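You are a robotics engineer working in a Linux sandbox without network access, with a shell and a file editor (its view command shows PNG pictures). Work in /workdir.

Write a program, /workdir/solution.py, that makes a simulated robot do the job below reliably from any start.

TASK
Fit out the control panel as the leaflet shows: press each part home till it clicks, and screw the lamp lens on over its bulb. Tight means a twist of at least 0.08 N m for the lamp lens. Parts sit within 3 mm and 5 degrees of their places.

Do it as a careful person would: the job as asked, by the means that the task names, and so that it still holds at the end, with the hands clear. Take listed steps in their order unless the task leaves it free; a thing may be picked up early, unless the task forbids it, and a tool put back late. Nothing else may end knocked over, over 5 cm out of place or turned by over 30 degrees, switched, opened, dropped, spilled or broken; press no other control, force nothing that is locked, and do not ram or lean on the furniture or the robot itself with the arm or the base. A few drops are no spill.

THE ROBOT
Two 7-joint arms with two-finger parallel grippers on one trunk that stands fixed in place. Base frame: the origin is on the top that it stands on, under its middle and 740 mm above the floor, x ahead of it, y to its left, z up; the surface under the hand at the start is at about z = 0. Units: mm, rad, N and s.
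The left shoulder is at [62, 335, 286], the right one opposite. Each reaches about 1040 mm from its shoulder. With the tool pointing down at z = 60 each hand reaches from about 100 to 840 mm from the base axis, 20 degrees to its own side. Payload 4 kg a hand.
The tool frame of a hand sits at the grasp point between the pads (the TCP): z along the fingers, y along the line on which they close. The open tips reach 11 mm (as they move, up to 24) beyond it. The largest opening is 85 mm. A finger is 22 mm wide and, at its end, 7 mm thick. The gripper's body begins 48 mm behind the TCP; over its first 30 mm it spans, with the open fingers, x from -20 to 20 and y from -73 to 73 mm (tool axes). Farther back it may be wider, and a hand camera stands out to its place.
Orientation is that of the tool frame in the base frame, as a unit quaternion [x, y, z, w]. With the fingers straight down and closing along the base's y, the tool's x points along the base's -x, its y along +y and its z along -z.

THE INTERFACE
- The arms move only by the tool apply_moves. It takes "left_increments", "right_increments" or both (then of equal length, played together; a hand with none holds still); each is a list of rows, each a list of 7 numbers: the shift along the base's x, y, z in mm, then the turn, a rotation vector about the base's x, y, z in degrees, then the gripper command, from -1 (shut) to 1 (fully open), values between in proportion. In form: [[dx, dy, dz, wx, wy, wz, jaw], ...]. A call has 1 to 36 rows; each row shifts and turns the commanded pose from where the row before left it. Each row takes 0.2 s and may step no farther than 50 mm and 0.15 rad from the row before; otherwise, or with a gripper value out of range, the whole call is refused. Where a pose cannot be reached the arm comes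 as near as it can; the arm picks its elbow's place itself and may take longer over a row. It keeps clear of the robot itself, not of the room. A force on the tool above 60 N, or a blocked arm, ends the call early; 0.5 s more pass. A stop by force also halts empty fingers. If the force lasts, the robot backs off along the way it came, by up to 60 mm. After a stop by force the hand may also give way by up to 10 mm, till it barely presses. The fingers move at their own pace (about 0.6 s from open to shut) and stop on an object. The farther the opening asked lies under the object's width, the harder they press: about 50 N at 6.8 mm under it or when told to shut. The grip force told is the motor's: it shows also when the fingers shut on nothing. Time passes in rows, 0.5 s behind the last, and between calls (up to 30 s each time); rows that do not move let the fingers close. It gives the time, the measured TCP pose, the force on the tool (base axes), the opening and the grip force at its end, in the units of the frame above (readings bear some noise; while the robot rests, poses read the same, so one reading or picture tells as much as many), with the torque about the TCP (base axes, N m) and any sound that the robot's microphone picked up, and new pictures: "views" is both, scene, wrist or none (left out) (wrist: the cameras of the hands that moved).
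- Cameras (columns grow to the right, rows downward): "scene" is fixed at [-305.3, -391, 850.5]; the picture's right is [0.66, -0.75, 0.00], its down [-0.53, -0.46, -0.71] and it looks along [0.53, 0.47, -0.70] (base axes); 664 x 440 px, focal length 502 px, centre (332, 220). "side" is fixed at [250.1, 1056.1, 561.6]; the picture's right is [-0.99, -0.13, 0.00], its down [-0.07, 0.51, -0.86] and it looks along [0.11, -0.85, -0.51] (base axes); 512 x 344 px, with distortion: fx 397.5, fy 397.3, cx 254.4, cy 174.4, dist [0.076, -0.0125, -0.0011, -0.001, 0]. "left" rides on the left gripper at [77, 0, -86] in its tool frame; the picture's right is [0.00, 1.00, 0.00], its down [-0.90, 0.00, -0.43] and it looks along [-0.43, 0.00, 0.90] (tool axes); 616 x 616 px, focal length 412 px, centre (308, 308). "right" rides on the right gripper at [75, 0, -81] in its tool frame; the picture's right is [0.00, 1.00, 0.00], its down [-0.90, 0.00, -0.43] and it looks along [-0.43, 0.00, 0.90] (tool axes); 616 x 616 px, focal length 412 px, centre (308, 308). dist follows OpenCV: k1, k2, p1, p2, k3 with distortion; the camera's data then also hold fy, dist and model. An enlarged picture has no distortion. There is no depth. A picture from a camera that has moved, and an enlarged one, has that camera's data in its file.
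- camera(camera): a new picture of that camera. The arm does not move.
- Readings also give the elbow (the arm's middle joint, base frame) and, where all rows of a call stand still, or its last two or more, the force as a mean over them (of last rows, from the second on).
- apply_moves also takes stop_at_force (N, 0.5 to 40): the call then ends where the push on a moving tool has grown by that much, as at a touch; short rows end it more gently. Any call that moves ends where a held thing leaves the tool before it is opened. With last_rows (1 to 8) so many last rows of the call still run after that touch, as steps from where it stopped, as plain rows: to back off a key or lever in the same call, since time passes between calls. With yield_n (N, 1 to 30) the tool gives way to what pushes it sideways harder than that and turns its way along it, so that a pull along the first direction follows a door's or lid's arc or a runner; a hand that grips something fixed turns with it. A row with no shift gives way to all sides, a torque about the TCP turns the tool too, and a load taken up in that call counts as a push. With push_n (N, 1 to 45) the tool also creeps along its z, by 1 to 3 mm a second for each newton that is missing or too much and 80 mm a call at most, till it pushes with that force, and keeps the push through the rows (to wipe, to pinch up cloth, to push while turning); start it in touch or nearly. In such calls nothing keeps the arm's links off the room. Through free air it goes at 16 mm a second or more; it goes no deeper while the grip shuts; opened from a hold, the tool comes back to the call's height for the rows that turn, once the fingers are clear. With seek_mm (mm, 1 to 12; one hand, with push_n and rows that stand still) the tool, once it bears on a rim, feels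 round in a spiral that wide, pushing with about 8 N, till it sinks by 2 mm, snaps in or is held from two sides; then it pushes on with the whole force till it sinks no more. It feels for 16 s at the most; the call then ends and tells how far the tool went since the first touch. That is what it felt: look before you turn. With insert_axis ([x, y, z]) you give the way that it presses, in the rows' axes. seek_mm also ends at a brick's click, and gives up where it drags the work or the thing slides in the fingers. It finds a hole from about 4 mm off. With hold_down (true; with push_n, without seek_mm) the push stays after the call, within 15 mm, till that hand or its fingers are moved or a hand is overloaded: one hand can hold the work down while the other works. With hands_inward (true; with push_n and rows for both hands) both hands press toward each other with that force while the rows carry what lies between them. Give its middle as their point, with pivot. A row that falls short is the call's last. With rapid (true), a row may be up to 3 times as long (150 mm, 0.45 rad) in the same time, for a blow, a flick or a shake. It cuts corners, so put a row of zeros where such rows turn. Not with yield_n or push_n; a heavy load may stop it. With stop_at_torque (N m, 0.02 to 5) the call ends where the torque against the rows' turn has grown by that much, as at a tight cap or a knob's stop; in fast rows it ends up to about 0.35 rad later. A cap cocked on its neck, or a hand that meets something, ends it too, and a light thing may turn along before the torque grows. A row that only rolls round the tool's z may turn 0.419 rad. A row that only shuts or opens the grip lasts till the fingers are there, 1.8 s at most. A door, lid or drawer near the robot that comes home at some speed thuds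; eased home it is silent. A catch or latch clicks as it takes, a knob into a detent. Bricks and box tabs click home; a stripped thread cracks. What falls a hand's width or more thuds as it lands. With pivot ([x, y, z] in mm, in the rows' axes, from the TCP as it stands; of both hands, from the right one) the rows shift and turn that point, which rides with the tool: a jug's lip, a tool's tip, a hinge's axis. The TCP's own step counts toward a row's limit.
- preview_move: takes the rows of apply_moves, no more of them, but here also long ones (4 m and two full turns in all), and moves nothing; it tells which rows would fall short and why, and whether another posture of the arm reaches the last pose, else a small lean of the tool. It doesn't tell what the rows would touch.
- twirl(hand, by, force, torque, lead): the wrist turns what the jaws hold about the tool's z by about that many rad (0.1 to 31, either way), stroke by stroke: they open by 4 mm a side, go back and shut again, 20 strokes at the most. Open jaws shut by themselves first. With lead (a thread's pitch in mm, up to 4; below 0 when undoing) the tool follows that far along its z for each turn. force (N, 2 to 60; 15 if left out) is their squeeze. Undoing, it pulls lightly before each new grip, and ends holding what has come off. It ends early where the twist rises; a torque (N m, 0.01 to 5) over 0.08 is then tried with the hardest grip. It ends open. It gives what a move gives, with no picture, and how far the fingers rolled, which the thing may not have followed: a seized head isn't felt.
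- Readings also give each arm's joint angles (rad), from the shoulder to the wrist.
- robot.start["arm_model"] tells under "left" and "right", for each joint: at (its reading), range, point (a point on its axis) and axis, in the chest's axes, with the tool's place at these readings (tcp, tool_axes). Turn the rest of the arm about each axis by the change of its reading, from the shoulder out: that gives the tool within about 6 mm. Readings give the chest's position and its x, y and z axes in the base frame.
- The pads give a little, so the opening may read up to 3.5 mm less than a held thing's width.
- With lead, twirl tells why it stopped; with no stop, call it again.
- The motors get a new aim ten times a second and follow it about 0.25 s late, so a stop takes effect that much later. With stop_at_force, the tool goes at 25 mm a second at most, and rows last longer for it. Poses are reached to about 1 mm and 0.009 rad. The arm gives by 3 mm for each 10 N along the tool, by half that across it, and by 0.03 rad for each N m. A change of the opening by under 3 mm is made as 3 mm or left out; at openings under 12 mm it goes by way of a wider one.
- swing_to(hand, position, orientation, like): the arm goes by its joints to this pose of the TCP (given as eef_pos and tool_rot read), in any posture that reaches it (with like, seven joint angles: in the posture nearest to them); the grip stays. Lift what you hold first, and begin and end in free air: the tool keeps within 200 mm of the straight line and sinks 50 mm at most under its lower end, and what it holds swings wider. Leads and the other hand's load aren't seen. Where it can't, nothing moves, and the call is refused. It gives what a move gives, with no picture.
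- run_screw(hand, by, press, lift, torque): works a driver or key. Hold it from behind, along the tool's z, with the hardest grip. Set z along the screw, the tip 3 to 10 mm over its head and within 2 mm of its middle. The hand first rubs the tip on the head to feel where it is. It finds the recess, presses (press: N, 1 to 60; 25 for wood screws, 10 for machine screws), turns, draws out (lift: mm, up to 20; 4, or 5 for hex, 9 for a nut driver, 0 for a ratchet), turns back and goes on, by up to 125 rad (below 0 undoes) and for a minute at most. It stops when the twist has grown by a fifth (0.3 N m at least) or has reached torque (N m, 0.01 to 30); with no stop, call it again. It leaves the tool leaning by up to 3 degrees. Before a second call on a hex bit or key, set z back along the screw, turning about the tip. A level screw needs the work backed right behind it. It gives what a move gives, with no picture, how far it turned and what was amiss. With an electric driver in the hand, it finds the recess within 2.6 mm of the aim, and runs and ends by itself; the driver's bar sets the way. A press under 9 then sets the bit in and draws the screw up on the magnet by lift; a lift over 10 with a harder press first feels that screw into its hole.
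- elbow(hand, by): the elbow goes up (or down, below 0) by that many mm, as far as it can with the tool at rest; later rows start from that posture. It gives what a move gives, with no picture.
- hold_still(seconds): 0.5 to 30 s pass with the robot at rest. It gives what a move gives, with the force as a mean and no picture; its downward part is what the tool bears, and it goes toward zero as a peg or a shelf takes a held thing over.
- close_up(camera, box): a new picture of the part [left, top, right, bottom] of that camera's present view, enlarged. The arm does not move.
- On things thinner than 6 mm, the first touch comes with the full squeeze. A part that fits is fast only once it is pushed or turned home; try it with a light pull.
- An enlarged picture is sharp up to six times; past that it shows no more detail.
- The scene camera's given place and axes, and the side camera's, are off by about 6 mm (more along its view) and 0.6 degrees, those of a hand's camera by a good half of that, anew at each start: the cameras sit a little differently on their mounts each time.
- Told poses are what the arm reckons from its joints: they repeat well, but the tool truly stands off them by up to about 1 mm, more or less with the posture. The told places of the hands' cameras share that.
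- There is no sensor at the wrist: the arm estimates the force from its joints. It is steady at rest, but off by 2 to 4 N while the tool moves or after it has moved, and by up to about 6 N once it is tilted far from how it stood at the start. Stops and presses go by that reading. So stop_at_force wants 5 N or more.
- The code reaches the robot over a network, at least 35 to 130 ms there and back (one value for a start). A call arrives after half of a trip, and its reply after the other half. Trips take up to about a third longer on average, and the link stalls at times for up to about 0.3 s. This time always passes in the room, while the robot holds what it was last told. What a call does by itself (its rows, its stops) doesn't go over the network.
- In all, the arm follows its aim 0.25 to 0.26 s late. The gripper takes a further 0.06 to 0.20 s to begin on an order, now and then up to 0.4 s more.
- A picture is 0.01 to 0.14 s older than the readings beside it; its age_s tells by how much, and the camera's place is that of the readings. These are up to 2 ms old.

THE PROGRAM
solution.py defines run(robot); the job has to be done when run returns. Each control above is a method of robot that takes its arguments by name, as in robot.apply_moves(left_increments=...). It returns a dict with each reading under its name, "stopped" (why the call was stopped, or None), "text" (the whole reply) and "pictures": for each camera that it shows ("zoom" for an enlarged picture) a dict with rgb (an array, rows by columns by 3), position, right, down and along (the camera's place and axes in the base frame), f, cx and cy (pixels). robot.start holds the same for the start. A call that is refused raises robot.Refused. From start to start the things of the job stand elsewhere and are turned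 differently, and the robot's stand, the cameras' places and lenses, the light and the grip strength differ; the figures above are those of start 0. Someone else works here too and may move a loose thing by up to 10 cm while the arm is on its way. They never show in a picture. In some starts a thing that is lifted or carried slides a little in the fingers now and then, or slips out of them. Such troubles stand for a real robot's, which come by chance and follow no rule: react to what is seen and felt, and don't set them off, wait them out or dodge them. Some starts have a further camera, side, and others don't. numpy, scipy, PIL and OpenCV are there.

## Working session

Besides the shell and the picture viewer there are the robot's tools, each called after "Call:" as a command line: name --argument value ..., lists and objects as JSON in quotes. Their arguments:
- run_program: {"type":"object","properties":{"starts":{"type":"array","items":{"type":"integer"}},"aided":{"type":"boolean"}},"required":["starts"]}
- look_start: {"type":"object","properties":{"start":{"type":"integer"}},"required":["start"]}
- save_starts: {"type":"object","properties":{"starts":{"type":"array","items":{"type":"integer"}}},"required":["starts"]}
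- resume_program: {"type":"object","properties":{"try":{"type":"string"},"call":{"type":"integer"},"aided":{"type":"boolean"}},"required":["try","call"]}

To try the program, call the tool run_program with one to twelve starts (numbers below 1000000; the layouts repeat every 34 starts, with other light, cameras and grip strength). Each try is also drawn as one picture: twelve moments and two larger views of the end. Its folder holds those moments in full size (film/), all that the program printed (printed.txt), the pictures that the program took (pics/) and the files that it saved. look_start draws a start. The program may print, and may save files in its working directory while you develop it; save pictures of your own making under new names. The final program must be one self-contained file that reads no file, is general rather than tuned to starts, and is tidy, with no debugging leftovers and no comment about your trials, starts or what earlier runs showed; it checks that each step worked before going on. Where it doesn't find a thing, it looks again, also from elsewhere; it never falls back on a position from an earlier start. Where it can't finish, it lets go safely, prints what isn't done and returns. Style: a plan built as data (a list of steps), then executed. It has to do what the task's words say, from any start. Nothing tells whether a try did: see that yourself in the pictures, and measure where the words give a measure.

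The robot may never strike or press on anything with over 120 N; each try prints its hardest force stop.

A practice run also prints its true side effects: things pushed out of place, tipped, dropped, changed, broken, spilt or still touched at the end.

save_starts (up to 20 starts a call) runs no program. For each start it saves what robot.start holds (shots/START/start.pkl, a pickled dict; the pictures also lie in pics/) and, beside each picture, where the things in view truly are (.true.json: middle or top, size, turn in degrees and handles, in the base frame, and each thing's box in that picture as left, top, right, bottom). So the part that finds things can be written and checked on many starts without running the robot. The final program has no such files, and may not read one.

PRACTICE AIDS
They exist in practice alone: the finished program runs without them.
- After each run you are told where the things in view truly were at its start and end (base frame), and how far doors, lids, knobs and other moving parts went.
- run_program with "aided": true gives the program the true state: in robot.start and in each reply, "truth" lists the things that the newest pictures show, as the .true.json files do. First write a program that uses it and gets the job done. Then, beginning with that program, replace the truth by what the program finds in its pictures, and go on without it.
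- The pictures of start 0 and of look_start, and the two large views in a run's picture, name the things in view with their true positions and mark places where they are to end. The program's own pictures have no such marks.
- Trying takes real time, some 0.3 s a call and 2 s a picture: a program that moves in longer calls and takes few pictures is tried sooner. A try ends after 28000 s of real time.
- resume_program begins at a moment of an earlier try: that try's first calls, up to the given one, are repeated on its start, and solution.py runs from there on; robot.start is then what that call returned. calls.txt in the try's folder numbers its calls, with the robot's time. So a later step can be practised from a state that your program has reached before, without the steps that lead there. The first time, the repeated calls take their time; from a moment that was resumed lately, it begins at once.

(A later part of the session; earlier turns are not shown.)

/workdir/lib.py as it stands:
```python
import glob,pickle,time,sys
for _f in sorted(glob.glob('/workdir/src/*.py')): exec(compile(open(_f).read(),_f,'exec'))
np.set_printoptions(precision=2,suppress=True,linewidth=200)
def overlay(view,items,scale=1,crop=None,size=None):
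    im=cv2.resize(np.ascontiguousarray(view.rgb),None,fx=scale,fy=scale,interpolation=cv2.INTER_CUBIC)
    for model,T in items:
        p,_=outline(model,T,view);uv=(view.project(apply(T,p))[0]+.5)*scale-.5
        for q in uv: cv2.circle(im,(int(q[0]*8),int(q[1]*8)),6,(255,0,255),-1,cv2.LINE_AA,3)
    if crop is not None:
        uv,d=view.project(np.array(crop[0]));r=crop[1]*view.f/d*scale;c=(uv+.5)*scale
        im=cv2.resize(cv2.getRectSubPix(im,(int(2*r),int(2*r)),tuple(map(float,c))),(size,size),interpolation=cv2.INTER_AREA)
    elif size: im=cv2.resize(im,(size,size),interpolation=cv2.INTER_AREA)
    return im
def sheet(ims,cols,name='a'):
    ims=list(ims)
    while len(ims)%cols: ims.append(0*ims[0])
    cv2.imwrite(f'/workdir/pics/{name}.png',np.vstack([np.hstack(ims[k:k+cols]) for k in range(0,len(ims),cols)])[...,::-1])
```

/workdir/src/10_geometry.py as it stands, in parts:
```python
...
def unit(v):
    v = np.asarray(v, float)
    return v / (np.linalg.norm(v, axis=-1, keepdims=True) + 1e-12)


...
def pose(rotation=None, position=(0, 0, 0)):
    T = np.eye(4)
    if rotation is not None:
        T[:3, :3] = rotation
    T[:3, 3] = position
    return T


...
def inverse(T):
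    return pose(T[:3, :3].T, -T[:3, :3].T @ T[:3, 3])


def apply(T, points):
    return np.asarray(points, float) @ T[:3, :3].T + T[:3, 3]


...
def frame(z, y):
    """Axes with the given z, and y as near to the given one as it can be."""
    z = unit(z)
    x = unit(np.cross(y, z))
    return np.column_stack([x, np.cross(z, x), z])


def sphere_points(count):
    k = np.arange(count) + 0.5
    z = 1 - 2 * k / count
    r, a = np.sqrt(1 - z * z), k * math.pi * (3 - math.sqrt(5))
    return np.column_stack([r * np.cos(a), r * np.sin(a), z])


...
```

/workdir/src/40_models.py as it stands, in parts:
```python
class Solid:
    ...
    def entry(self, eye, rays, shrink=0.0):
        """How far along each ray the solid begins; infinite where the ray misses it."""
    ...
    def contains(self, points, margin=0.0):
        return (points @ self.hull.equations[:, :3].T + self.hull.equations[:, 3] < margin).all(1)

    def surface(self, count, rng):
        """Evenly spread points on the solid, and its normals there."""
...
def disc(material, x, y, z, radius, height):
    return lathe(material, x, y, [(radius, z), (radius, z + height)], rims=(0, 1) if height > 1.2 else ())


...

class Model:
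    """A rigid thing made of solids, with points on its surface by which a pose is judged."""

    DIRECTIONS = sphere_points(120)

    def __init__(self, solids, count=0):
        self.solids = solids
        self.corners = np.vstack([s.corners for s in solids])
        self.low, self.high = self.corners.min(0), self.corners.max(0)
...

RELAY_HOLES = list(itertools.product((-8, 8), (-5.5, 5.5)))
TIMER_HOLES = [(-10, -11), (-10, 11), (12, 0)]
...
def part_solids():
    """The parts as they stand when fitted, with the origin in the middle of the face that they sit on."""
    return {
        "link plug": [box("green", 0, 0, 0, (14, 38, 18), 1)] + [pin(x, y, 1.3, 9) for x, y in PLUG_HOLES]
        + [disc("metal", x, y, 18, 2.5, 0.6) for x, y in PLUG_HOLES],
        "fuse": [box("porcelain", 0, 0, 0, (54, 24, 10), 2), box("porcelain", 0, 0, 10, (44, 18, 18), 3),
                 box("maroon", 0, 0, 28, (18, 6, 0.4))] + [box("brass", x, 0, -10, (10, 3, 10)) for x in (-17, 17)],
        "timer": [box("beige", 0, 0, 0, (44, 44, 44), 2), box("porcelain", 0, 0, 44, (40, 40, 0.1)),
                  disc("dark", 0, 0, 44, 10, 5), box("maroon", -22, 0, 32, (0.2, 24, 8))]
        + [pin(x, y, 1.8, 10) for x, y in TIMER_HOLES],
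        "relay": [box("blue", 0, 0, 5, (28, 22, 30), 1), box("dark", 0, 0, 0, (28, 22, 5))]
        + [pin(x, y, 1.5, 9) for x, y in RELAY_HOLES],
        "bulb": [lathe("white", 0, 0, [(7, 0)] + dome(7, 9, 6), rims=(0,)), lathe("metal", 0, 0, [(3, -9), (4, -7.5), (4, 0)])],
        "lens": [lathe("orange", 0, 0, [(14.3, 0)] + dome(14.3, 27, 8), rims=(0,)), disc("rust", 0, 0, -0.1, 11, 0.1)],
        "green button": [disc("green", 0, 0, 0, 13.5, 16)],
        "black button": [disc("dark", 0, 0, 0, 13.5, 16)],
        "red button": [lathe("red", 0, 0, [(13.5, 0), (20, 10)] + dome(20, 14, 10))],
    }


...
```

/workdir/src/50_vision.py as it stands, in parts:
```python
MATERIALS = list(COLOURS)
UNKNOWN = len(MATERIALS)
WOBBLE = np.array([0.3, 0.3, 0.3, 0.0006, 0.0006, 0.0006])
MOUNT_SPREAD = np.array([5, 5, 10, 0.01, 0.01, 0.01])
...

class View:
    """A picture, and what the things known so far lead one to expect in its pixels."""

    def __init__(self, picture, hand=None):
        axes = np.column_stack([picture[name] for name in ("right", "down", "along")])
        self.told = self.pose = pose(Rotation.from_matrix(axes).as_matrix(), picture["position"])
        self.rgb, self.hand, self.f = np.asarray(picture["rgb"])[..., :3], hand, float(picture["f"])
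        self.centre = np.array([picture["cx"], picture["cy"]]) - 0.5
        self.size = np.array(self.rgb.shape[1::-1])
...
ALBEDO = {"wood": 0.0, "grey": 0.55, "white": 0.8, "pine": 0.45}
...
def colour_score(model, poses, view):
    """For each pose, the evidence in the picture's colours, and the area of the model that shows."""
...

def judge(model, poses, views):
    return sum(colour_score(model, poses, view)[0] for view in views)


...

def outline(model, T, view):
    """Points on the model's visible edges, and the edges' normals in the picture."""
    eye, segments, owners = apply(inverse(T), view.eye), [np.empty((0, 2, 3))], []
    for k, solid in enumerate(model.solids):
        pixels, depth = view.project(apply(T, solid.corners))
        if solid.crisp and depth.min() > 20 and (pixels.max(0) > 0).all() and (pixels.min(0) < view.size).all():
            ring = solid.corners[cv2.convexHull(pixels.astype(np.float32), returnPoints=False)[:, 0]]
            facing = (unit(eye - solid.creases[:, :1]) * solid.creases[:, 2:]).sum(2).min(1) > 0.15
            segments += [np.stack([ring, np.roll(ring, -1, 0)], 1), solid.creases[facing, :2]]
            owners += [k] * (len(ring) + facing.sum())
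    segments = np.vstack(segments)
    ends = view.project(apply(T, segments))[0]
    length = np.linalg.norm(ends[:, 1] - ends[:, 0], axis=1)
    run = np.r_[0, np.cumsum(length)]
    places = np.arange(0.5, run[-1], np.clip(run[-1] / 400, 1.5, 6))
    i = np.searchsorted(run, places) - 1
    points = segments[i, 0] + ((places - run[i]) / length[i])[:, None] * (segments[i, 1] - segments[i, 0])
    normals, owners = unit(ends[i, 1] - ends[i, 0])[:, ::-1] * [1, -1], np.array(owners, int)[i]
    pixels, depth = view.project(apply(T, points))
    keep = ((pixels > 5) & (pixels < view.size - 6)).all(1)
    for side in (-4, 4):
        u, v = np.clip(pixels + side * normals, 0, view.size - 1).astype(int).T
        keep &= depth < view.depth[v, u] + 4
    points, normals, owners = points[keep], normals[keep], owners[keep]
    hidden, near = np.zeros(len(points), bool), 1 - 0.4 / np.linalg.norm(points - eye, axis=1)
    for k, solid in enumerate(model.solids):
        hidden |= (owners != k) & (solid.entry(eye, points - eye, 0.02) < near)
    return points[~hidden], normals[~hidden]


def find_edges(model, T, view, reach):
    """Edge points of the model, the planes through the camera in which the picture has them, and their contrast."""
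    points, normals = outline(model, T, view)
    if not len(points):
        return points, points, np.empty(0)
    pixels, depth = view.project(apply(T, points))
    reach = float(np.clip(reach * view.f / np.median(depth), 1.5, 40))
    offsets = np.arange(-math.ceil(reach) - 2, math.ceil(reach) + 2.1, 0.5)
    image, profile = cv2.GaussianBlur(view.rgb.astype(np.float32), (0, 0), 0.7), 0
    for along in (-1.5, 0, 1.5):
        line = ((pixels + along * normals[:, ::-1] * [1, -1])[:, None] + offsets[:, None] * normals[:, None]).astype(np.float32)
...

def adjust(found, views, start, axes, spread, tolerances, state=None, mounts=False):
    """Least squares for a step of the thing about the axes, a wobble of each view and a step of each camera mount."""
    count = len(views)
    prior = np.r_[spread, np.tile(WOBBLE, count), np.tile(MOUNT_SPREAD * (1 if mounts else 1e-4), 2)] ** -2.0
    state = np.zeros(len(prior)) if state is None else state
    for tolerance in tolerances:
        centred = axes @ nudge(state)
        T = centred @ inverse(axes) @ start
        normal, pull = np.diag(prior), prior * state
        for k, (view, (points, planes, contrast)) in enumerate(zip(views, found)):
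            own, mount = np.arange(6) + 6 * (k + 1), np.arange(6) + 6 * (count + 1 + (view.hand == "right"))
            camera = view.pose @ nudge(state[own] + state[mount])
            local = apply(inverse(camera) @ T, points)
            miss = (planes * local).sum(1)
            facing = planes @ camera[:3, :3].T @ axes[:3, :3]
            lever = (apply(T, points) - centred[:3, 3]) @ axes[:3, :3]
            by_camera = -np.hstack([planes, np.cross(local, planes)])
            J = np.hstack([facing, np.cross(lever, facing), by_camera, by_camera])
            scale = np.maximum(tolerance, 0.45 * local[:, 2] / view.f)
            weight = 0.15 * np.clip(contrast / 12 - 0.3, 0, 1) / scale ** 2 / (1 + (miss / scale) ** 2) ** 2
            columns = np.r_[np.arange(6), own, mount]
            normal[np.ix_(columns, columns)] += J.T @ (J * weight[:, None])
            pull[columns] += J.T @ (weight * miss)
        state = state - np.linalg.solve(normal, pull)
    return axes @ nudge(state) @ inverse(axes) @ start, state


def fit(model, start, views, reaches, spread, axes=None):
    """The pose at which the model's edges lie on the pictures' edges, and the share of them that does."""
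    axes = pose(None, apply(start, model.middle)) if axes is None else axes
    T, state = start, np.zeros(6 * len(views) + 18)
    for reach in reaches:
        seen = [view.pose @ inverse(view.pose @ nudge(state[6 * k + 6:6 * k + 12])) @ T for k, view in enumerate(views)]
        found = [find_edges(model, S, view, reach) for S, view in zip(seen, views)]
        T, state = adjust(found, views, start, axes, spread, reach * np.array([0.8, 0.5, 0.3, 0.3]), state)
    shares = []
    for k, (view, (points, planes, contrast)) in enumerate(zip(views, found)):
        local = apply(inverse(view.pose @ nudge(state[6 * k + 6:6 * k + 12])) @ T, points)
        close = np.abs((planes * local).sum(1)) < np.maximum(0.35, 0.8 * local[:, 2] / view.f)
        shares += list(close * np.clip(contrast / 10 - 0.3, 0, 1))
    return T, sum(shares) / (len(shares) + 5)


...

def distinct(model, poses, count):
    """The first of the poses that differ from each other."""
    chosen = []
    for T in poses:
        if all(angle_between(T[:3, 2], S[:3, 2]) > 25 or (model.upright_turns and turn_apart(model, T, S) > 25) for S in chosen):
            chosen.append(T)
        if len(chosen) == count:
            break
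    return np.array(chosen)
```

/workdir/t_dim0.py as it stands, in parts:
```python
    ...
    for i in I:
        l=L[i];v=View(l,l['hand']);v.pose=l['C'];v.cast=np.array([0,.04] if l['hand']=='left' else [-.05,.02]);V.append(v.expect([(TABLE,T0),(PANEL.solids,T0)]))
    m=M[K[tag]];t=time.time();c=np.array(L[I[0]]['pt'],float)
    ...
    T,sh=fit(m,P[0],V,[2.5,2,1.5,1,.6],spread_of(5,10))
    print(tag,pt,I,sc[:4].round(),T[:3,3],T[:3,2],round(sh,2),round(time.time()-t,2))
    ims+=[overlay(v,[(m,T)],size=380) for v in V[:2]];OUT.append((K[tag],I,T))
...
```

View /workdir/pics/a.png

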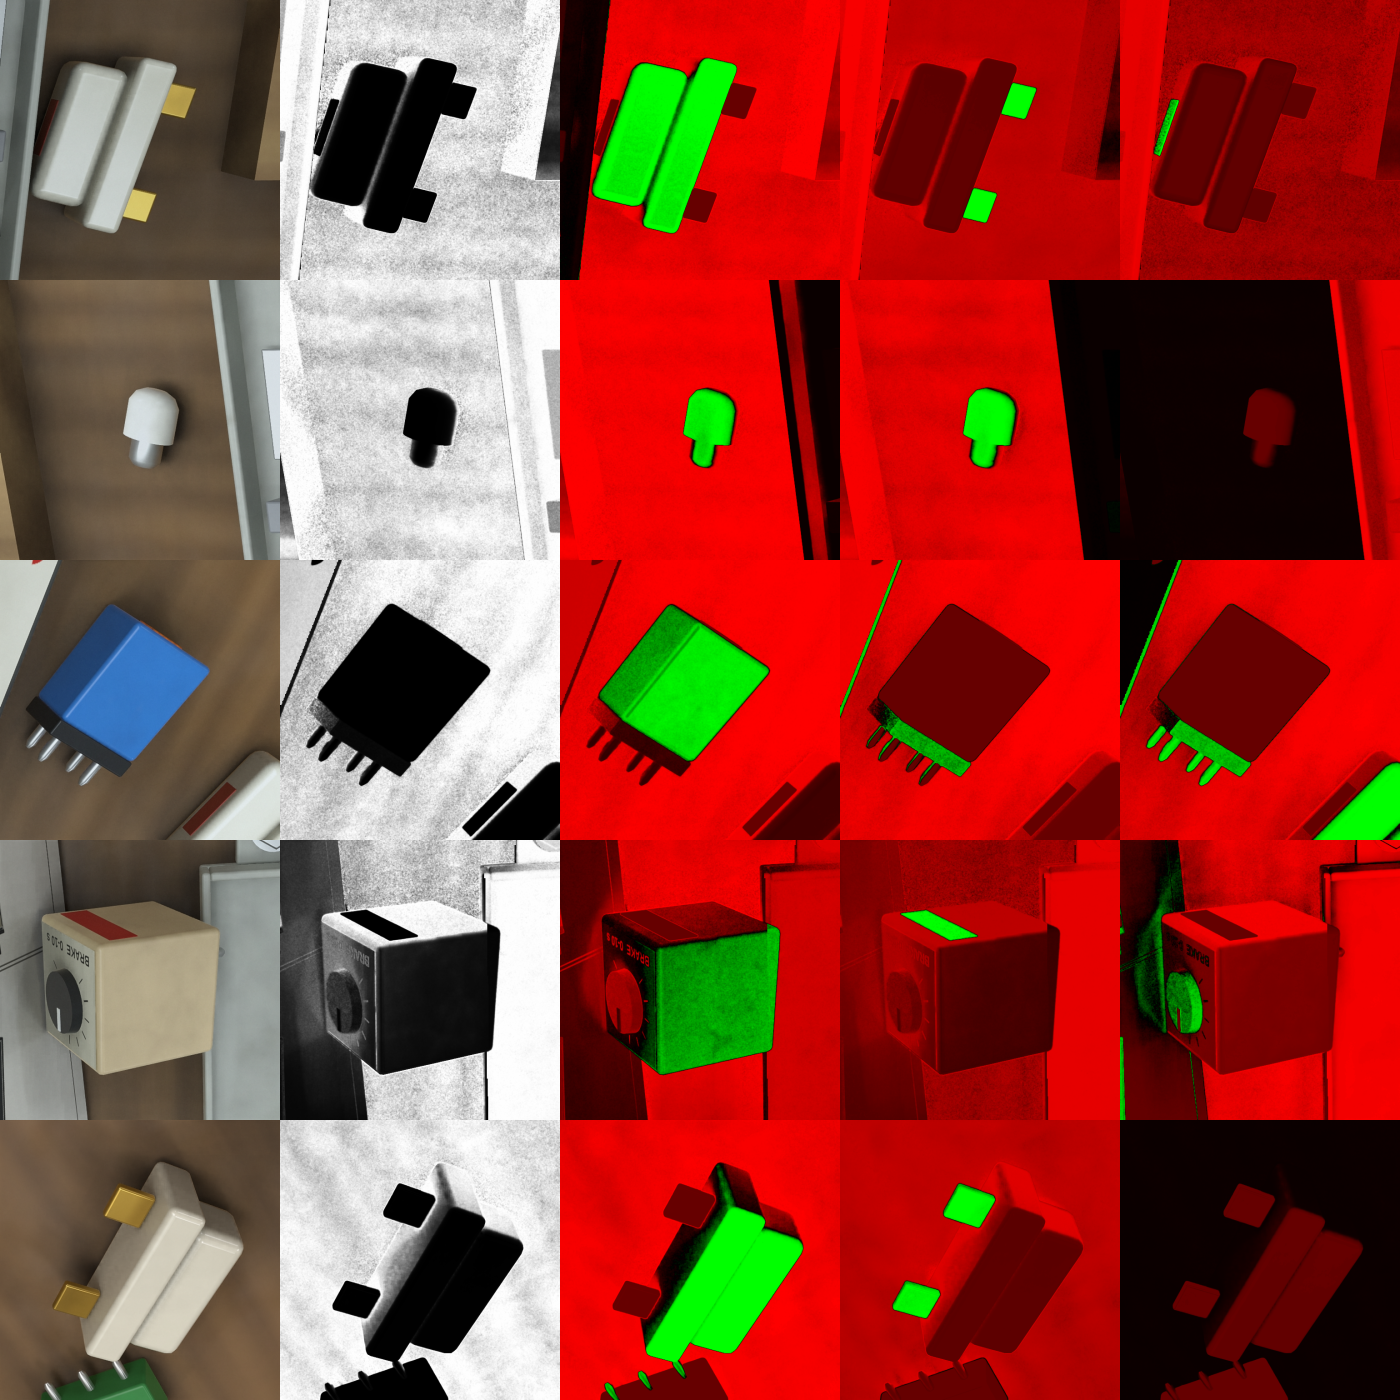

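```bash
cd /workdir && cat > src/35_colours.py <<'E'
# Per material, lit from above: log(red / green), log(green / blue), the spread of both, how far gloss
# may scale them, and the range of log brightness beside the bench's wood.
COLOURS = {
    "wood": (0.21, 0.25, 0.055, (0.5, 1.4), (-1.2, 0.2)),
    "pine": (0.18, 0.35, 0.05, (0.7, 1.2), (0.2, 0.7)),
    "grey": (0.0, 0.0, 0.04, (1, 1), (0.2, 0.75)),
    "white": (0.01, -0.02, 0.04, (1, 1), (0.55, 1.1)),
    "porcelain": (0.03, 0.05, 0.04, (0.3, 1.3), (0.55, 1.2)),
    "beige": (0.09, 0.2, 0.04, (0.5, 1.2), (0.4, 1.0)),
    "dark": (0.0, -0.01, 0.05, (1, 1), (-1.0, 0.05)),
    "metal": (0.0, -0.01, 0.05, (1, 1), (-0.3, 1.1)),
    "green": (-0.7, 0.55, 0.1, (0.4, 1.3), (-0.4, 0.5)),
    "blue": (-0.85, -0.52, 0.1, (0.4, 1.3), (-0.3, 0.6)),
    "red": (1.2, 0.08, 0.12, (0.4, 1.3), (-0.5, 0.6)),
    "maroon": (0.95, 0.1, 0.12, (0.4, 1.4), (-0.6, 0.3)),
    "orange": (0.55, 1.3, 0.13, (0.4, 1.3), (-0.4, 0.6)),
    "brass": (0.15, 0.65, 0.08, (0.6, 1.4), (0.0, 1.1)),
    "paper": (0.0, 0.03, 0.05, (1, 1), (-0.3, 1.0)),
}
MATERIALS = list(COLOURS)
UNKNOWN = len(MATERIALS)
# Per slope of a face (down, sideways, slanted, up, any): how much darker it is, and how much the wood tints it.
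SHADES = (((-1.2, -0.5), (0.3, 1.2)), ((-0.9, -0.25), (0.1, 0.9)), ((-0.5, 0.0), (0.0, 0.4)), ((0, 0), (0, 0)),
          ((-1.0, 0.1), (0.0, 0.9)))
SLOPES = (-0.3, 0.3, 0.75)
TINT = np.array([0.09, 0.12])
HUES, LIGHTS = 0.25 * np.sinh((np.arange(44) - 20) / 8), np.arange(32) / 10 - 1.8


def tone_index(a, b, light):
    a, b = (np.clip(np.arcsinh(v * 4) * 8 + 20.5, 0, len(HUES) - 1).astype(np.int32) for v in (a, b))
    return (a * len(HUES) + b) * len(LIGHTS) + np.clip(light * 10 + 18.5, 0, len(LIGHTS) - 1).astype(np.int32)


def suitability():
    """How well each tone suits each material under each shade, from 0 to 1."""
    hues = np.stack(np.meshgrid(HUES, HUES, indexing="ij"), -1)[:, :, None]
    table = []
    for (a, b, spread, gloss, bright), (darker, tinted) in itertools.product(COLOURS.values(), SHADES):
        kinds = [s * np.array([a, b]) + t * TINT for s in np.linspace(*gloss, 14) for t in np.linspace(*tinted, 4)]
        miss = ((hues - kinds) ** 2).sum(-1).min(-1, keepdims=True) / spread ** 2
        miss = miss + (LIGHTS - np.clip(LIGHTS, *np.add(bright, darker))) ** 2 / 0.12 ** 2
        table.append((1 + miss.ravel() / 6) ** -3)
    return np.array(table, np.float32).reshape(UNKNOWN, len(SHADES), -1)


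SUITS = suitability()
FAVOUR = np.log(SUITS + 0.06)
E
python3 - <<'E'
s=open('/workdir/src/40_models.py').read()
a=s.index('class Model:');b=s.index('RELAY_HOLES =')
s=s[:a]+'''def contour(solids, eye, ahead, count):
    """About count points on the edges that show from the eye, the edges' directions, and the length per point."""
    axes, segments, owners = frame(ahead, [0.48, 0.6, 0.64]), [], []
    for k, solid in enumerate(solids):
        local = (solid.corners - eye) @ axes
        ring = solid.corners[cv2.convexHull((1e3 * local[:, :2] / local[:, 2:]).astype(np.float32), returnPoints=False)[:, 0]]
        facing = (unit(eye - solid.creases[:, :1]) * solid.creases[:, 2:]).sum(2).min(1) > 0.15
        segments += [np.stack([ring, np.roll(ring, -1, 0)], 1), solid.creases[facing, :2]]
        owners += [k if solid.crisp else -1] * (len(ring) + facing.sum())
    starts, ends = np.vstack(segments).swapaxes(0, 1)
    length = np.linalg.norm(np.cross(ends - starts, unit(starts - eye)), axis=1) * (np.array(owners) >= 0) + 1e-9
    run = np.r_[0, np.cumsum(length)]
    places = (np.arange(count) + 0.5) * run[-1] / count
    i = np.searchsorted(run, places) - 1
    points = starts[i] + ((places - run[i]) / length[i])[:, None] * (ends - starts)[i]
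    owners, shown, near = np.array(owners)[i], np.ones(count, bool), 1 - 0.4 / np.linalg.norm(points - eye, axis=1)
    for k, solid in enumerate(solids):
        shown &= (owners == k) | (solid.entry(eye, points - eye, 0.02) > near)
    return points, unit(ends - starts)[i], shown * run[-1] / count


class Model:
    """A rigid thing made of solids, with points on its faces and edges by which a pose is judged."""

    DIRECTIONS = sphere_points(150).astype(np.float32)

    def __init__(self, solids, count=0):
        self.solids = solids
        self.corners = np.vstack([s.corners for s in solids])
        self.low, self.high = self.corners.min(0), self.corners.max(0)
        body = np.vstack([s.corners for s in solids if s.material == solids[0].material])
        self.middle, self.size = (body.min(0) + body.max(0)) / 2, np.ptp(body, axis=0)
        self.radius = np.linalg.norm(self.corners - self.middle, axis=1).max()
        self.blocks = np.array([s.block for s in solids if (s.high - s.low).min() > 0.5])
        if count:
            self.spread(count)

    def spread(self, count):
        rng, total, samples = np.random.default_rng(1), sum(s.hull.area for s in self.solids), []
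        for k, solid in enumerate(self.solids):
            number = max(8, round(count * solid.hull.area / total))
            points, normals = solid.surface(number, rng)
            bare = ~np.any([s.contains(points + 0.02 * normals) for s in self.solids], axis=0)
            area = solid.hull.area / number * (2.5 if solid.hull.area < 0.08 * total and count < 500 else 1)
            samples += [(*p, *n, area, k) for p, n in zip(points[bare], normals[bare])]
        samples = np.array(samples, np.float32)
        self.points, self.normals, self.areas, owners = samples[:, :3], samples[:, 3:6], samples[:, 6], samples[:, 7]
        self.materials = np.array([MATERIALS.index(self.solids[int(k)].material) for k in owners], np.int32)
        eyes = self.middle + 8 * self.radius * self.DIRECTIONS
        self.shown = np.tile(self.areas, (len(eyes), 1))
        for k, solid in enumerate(self.solids):
            for shown, eye in zip(self.shown, eyes):
                shown[(owners != k) & (solid.entry(eye, self.points - eye, 0.01) < 1)] = 0
        edges = zip(*(contour(self.solids, eye, self.middle - eye, count // 2) for eye in eyes))
        self.edges, self.tangents, self.lengths = (np.array(e, np.float32) for e in edges)


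'''+s[b:]
s=s.replace(''', disc("rust", 0, 0, -0.1, 11, 0.1)''','')
open('/workdir/src/40_models.py','w').write(s)

s=open('/workdir/src/50_vision.py').read()
s=s.replace('''MATERIALS = list(COLOURS)
UNKNOWN = len(MATERIALS)
''','''ALBEDO = {"wood": 0.0, "grey": 0.48, "white": 0.75, "pine": 0.45}
BEARINGS = 8
EDGE_WORTH = 5.0
''')
a=s.index('class View:');b=s.index('def judge(')
s=s[:a]+'''class Camera:
    """A pinhole camera and a picture of it."""

    def __init__(self, T, f, centre, rgb):
        self.pose, self.f, self.centre, self.rgb = T, f, centre, rgb
        self.size = np.array(rgb.shape[1::-1])

    @property
    def eye(self):
        return self.pose[:3, 3]

    def project(self, points):
        local = (points - self.eye) @ self.pose[:3, :3]
        return local[..., :2] / np.maximum(local[..., 2:], 1) * self.f + self.centre, local[..., 2]

    def rays(self, pixels):
        return np.concatenate([(pixels - self.centre) / self.f, np.ones((*pixels.shape[:-1], 1))], -1) @ self.pose[:3, :3].T


class View(Camera):
    """A picture at the resolution for searching, and what the known things lead one to expect in its pixels."""

    def __init__(self, picture, hand, distance):
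        axes = np.column_stack([picture[name] for name in ("right", "down", "along")])
        self.told = pose(Rotation.from_matrix(axes).as_matrix(), picture["position"])
        rgb, centre = np.ascontiguousarray(picture["rgb"][..., :3]), np.array([picture["cx"], picture["cy"]])
        self.sharp = Camera(self.told, picture["f"], centre - 0.5, rgb)
        shrink = max(1, round(0.5 * picture["f"] / distance))
        rgb = cv2.resize(rgb, None, fx=1 / shrink, fy=1 / shrink, interpolation=cv2.INTER_AREA)
        super().__init__(self.told, picture["f"] / shrink, centre / shrink - 0.5, rgb)
        self.hand, self.scale, self.cast, self.robot, self.open_light = hand, self.f / distance, np.zeros(2), [], True
        self.edges = self.edge_maps()

    def mounted(self, mount):
        self.pose = self.sharp.pose = self.told @ mount
        return self

    def lookup(self, points):
        """The pixel of each point, and whether the point shows there."""
        pixels, depth = self.project(points)
        u, v = np.moveaxis(np.clip(pixels + 0.5, 0, self.size - 1).astype(int), -1, 0)
        inside = ((pixels >= 0) & (pixels <= self.size - 1)).all(-1) & (depth > 20)
        return (v, u), inside & (depth < self.depth[v, u] + 2.5)

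    def edge_maps(self):
        """Per bearing of an edge's normal, how near each pixel lies to such an edge, less what is usual around it."""
        image = cv2.GaussianBlur(cv2.log(self.rgb.astype(np.float32) + 30), (0, 0), 0.8)
        dx, dy = (cv2.Sobel(image, -1, *order, scale=1 / 8) for order in ((1, 0), (0, 1)))
        xx, yy, xy = (dx * dx).mean(2), (dy * dy).mean(2), (dx * dy).mean(2)
        angle, slope = 0.5 * np.arctan2(2 * xy, xx - yy), 1000 * np.sqrt(xx + yy)
        found = cv2.Canny(*((slope * wave(angle)).astype(np.int16) for wave in (np.cos, np.sin)), 22, 45, L2gradient=True)
        maps, window = [], 2 * int(12 * self.scale) + 1
        for k in range(BEARINGS):
            apart = (found == 0) | (np.cos(2 * angle - 2 * math.pi * k / BEARINGS) < 0.75)
            distance = cv2.distanceTransform(apart.astype(np.uint8), cv2.DIST_L2, 3)
            near = 1 / (1 + np.minimum(distance / max(1.2, 0.9 * self.scale), 50) ** 2)
            maps.append((100 * (near - cv2.blur(near, (window, window)) - 0.15)).astype(np.int8))
        return np.array(maps)

    def expect(self, things):
        """Work out depth and material in each pixel from (solids, pose) pairs."""
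        self.depth = np.full(self.size[::-1], 3000, np.float32)
        self.label = np.full(self.size[::-1], UNKNOWN, np.uint8)
        for solids, T in things + self.robot:
            self.draw(solids, T)
        a, b, light = self.tones()
        self.tone = tone_index(a, b, light - self.lighting(light))
        return self.explain()

    def draw(self, solids, T):
        eye = apply(inverse(T), self.eye)
        for solid in solids:
            pixels, depth = self.project(apply(T, solid.corners))
            left, top = np.clip(pixels.min(0), 0, self.size).astype(int)
            right, bottom = np.clip(pixels.max(0) + 2, 0, self.size).astype(int)
            if depth.max() < 20 or right - left < 2 or bottom - top < 2:
                continue
            columns, rows = (right - left + 1) // 2, (bottom - top + 1) // 2
            grid = np.stack(np.meshgrid(left - 0.5 + (np.arange(columns) + 0.5) * (right - left) / columns,
                                        top - 0.5 + (np.arange(rows) + 0.5) * (bottom - top) / rows), -1)
            depth = solid.entry(eye, self.rays(grid).reshape(-1, 3) @ T[:3, :3]).reshape(rows, columns)
            depth = cv2.resize(depth.astype(np.float32), (right - left, bottom - top), interpolation=cv2.INTER_NEAREST_EXACT)
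            nearer = depth < self.depth[top:bottom, left:right] + 0.3
            self.depth[top:bottom, left:right][nearer] = depth[nearer]
            self.label[top:bottom, left:right][nearer] = MATERIALS.index(solid.material) if solid.material else UNKNOWN

    def tones(self):
        """Two ratios between the colours, and the brightness, all as logarithms."""
        red, green, blue = cv2.split(cv2.log(cv2.GaussianBlur(self.rgb.astype(np.float32), (0, 0), 0.6) + 12))
        return red - green - np.float32(self.cast[0]), green - blue - np.float32(self.cast[1]), (red + green + blue) / 3

    def lighting(self, light):
        """How bright the bench's wood would be around each pixel."""
        albedo = np.array([ALBEDO.get(name, np.nan) for name in MATERIALS] + [np.nan], np.float32)
        level = (light - albedo[self.label])[::6, ::6]
        known = np.isfinite(level)
        if known.mean() < 0.08:
            return np.float32(np.median(light) - 0.2)
        field = np.full_like(level, np.median(level[known]))
        level, blur = np.where(known, level, field), 8 * self.scale
        for tolerance in (0.3, 0.2, 0.15):
            weight = known / (1 + ((level - field) / tolerance) ** 2) ** 2 + np.float32(1e-3)
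            field = cv2.GaussianBlur(weight * level, (0, 0), blur) / cv2.GaussianBlur(weight, (0, 0), blur)
        return cv2.resize(field, tuple(map(int, self.size)))

    def explain(self):
        """How well each pixel suits what is expected there or just beside it, as a logarithm."""
        usual = np.zeros(self.label.shape, np.float32)
        for k in np.flatnonzero(np.bincount(self.label.ravel())):
            near = cv2.dilate((self.label == k).astype(np.uint8), np.ones((5, 5), np.uint8)) > 0
            suits = SUITS[k, 3 if k == 0 else -1].take(self.tone[near]) if k < UNKNOWN else 0.8
            usual[near] = np.maximum(usual[near], suits)
        self.usual = np.log(usual + np.float32(0.2))
        return self

    def reach(self, x, y, z):
        """For points in the camera's axes: their pixels' flat indices, and whether they show."""
        scale = np.float32(self.f) / np.maximum(z, 20)
        u, v = x * scale + np.float32(self.centre[0] + 0.5), y * scale + np.float32(self.centre[1] + 0.5)
        inside = (u >= 0) & (u < self.size[0]) & (v >= 0) & (v < self.size[1]) & (z > 20)
        index = (v.astype(np.int32) * int(self.size[0]) + u.astype(np.int32)) * inside
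        return index, inside & (z < self.depth.take(index) + 2.5)


def evidence(model, poses, view):
    """For each pose: the evidence of colours, that of edges, and the area of the model that shows."""
    results = []
    for batch in np.array_split(poses.astype(np.float32), 1 + len(poses) // 300):
        local = inverse(view.pose).astype(np.float32) @ batch
        R, t = local[:, :3, :3], local[:, :3, 3]
        toward = unit(-np.einsum("nji,nj->ni", R, t) - model.middle).astype(np.float32)
        side = (toward @ model.DIRECTIONS.T).argmax(1)
        index, shown = view.reach(*(R[:, i] @ model.points.T + t[:, i, None] for i in range(3)))
        weight = np.maximum(toward @ model.normals.T, 0) * model.shown[side] * shown
        rise = batch[:, 2, :3] @ model.normals.T
        shade = sum((rise > slope).astype(np.int32) for slope in SLOPES) if view.open_light else len(SHADES) - 1
        gain = FAVOUR.take((model.materials * len(SHADES) + shade) * FAVOUR.shape[2] + view.tone.take(index))
        colours = (weight * (gain - view.usual.take(index))).sum(1)
        x, y, z = (R @ model.edges[side].swapaxes(1, 2) + t[..., None]).swapaxes(0, 1)
        dx, dy, dz = (R @ model.tangents[side].swapaxes(1, 2)).swapaxes(0, 1)
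        index, shown = view.reach(x, y, z)
        bearing = (np.arctan2(x * dz - dx * z, dy * z - y * dz) * (BEARINGS / math.pi) + BEARINGS + 0.5).astype(np.int32)
        edges = (view.edges.take(bearing % BEARINGS * view.depth.size + index) * model.lengths[side] * shown).sum(1)
        results.append([colours, edges * EDGE_WORTH / 100, weight.sum(1)])
    return np.hstack(results)


'''+s[b:]
s=s.replace("sum(colour_score(model, poses, view)[0] for view in views)","sum(evidence(model, poses, view)[:2].sum(0) for view in views)")
a=s.index('def outline(');b=s.index('def adjust(')
s=s[:a]+'''def outline(model, T, view):
    """Points on the model's visible edges, and the edges' normals in the sharp picture."""
    camera, solids = view.sharp, []
    for solid in model.solids:
        pixels, depth = camera.project(apply(T, solid.corners))
        if depth.min() > 20 and (pixels.max(0) > 0).all() and (pixels.min(0) < camera.size).all():
            solids.append(solid)
    if not solids:
        return np.empty((0, 3)), np.empty((0, 2))
    local = inverse(T) @ view.pose
    points, tangents, lengths = contour(solids, local[:3, 3], local[:3, 2], 300 if model.radius < 60 else 2400)
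    pixels, depth = camera.project(apply(T, points))
    normals = unit(camera.project(apply(T, points + 0.1 * tangents))[0] - pixels)[:, ::-1] * [1, -1]
    keep = (lengths > 0) & ((pixels > 5) & (pixels < camera.size - 6)).all(1)
    for side in (-2, 2):
        u, v = np.clip((pixels + 0.5) * view.f / camera.f + side * normals, 0, view.size - 1).astype(int).T
        keep &= depth < view.depth[v, u] + 5
    return points[keep], normals[keep]


def find_edges(model, T, view, reach):
    """Edge points of the model, the planes through the camera in which the picture has them, and their contrast."""
    points, normals = outline(model, T, view)
    if not len(points):
        return points, points, np.empty(0)
    camera = view.sharp
    pixels, depth = camera.project(apply(T, points))
    reach = float(np.clip(reach * camera.f / np.median(depth), 1.5, 40))
    offsets = np.arange(-math.ceil(reach) - 2, math.ceil(reach) + 2.1, 0.5)
    image, profile = cv2.GaussianBlur(camera.rgb.astype(np.float32), (0, 0), 0.7), 0
    for along in (-1.5, 0, 1.5):
        line = ((pixels + along * normals[:, ::-1] * [1, -1])[:, None] + offsets[:, None] * normals[:, None]).astype(np.float32)
        profile = profile + cv2.remap(image, line[..., 0], line[..., 1], cv2.INTER_LINEAR, borderMode=cv2.BORDER_REPLICATE) / 3
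    slope = np.linalg.norm(profile[:, 4:] - profile[:, :-4], axis=2)
    before, here, after, offsets = slope[:, :-2], slope[:, 1:-1], slope[:, 2:], offsets[3:-3]
    merit = ((here >= before) & (here > after)) * np.minimum(here, 40) * np.exp(-0.5 * (offsets / (0.6 * reach)) ** 2)
    best = np.arange(len(points)), merit.argmax(1)
    offset = offsets[best[1]] + 0.25 * (before - after)[best] / np.minimum((before - 2 * here + after)[best], -1e-6)
    planes = unit(np.column_stack([camera.f * normals, -(normals * (pixels - camera.centre)).sum(1) - offset]))
    return points, planes, np.where(merit[best] > 0, here[best], 0)


'''+s[b:]
s=s.replace("0.45 * local[:, 2] / view.f","0.45 * local[:, 2] / view.sharp.f").replace("0.8 * local[:, 2] / view.f","0.8 * local[:, 2] / view.sharp.f")
s=s[:s.index('def distinct')].rstrip()+'\n'
open('/workdir/src/50_vision.py','w').write(s)
s=open('/workdir/lib.py').read()
s=s.replace("np.ascontiguousarray(view.rgb)","view.sharp.rgb").replace("(view.project(apply","(view.sharp.project(apply").replace("view.project(np.array(crop[0]));r=crop[1]*view.f","view.sharp.project(np.array(crop[0]));r=crop[1]*view.sharp.f")
open('/workdir/lib.py','w').write(s)
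s=open('/workdir/t_dim0.py').read()
s=s.replace("v=View(l,l['hand']);v.pose=l['C'];","v=View(l,l['hand'],np.linalg.norm(l['C'][:3,3]-l['pt']));v.mounted(inverse(v.told)@l['C']);")
s=s.replace("print(tag,pt,I,sc[:4].round(),","print(tag,sum(evidence(m,T[None],v) for v in V).ravel().round(),sc[:4].round(),")
open('/workdir/t_dim0.py','w').write(s)
E
time python3 t_dim0.py
```

```text
fuse [7284. 1752. 6843.] [9258. 8064. 6571. 5910.] [345.6  373.02  14.27] [-0.22 -0.96 -0.19] 0.8 0.29
bulb [ 930.  216. 1349.] [1234. 1233. 1233. 1202.] [316.63  -5.27  13.43] [-0.57 -0.23 -0.79] 0.43 0.34
relay [3180. 1437. 3562.] [4096. 3751. 2649. 2639.] [173.72 132.24  10.76] [-0.31 -0.95  0.05] 0.83 0.22
plug [3909. 1224. 3008.] [5328. 5259. 5196. 4851.] [218.2  378.68   6.36] [-0.46  0.88  0.12] 0.74 0.23
timer [ 8161.  2580. 13049.] [11087. 10999. 10869. 10574.] [445.27  53.92  21.11] [ 0.86 -0.06  0.5 ] 0.63 0.28
red [5593. 1052. 3565.] [6695. 6658. 6656. 6609.] [ 302.18 -312.17    2.84] [-0.06 -0.08  0.99] 0.8 0.22
green [2954.  765. 1936.] [3988. 3881. 3879. 3878.] [209.68 -37.24  -1.23] [-0.   -0.03  1.  ] 0.93 0.2
lens [5354. 1138. 4059.] [6785. 6774. 6772. 6737.] [510.81 410.12  14.11] [-0.92 -0.38  0.05] 0.64 0.28
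plug [5453. 1767. 4055.] [7342. 7304. 7297. 7202.] [453.65 588.01   6.77] [ 0.11  0.99 -0.04] 0.71 0.3
fuse [8594. 2715. 8255.] [11859.  8206.  8203.  7040.] [417.9  546.74  13.98] [-0.53  0.82 -0.2 ] 0.79 0.27
real	0m5.024s
user	0m5.330s
sys	0m0.120s
```

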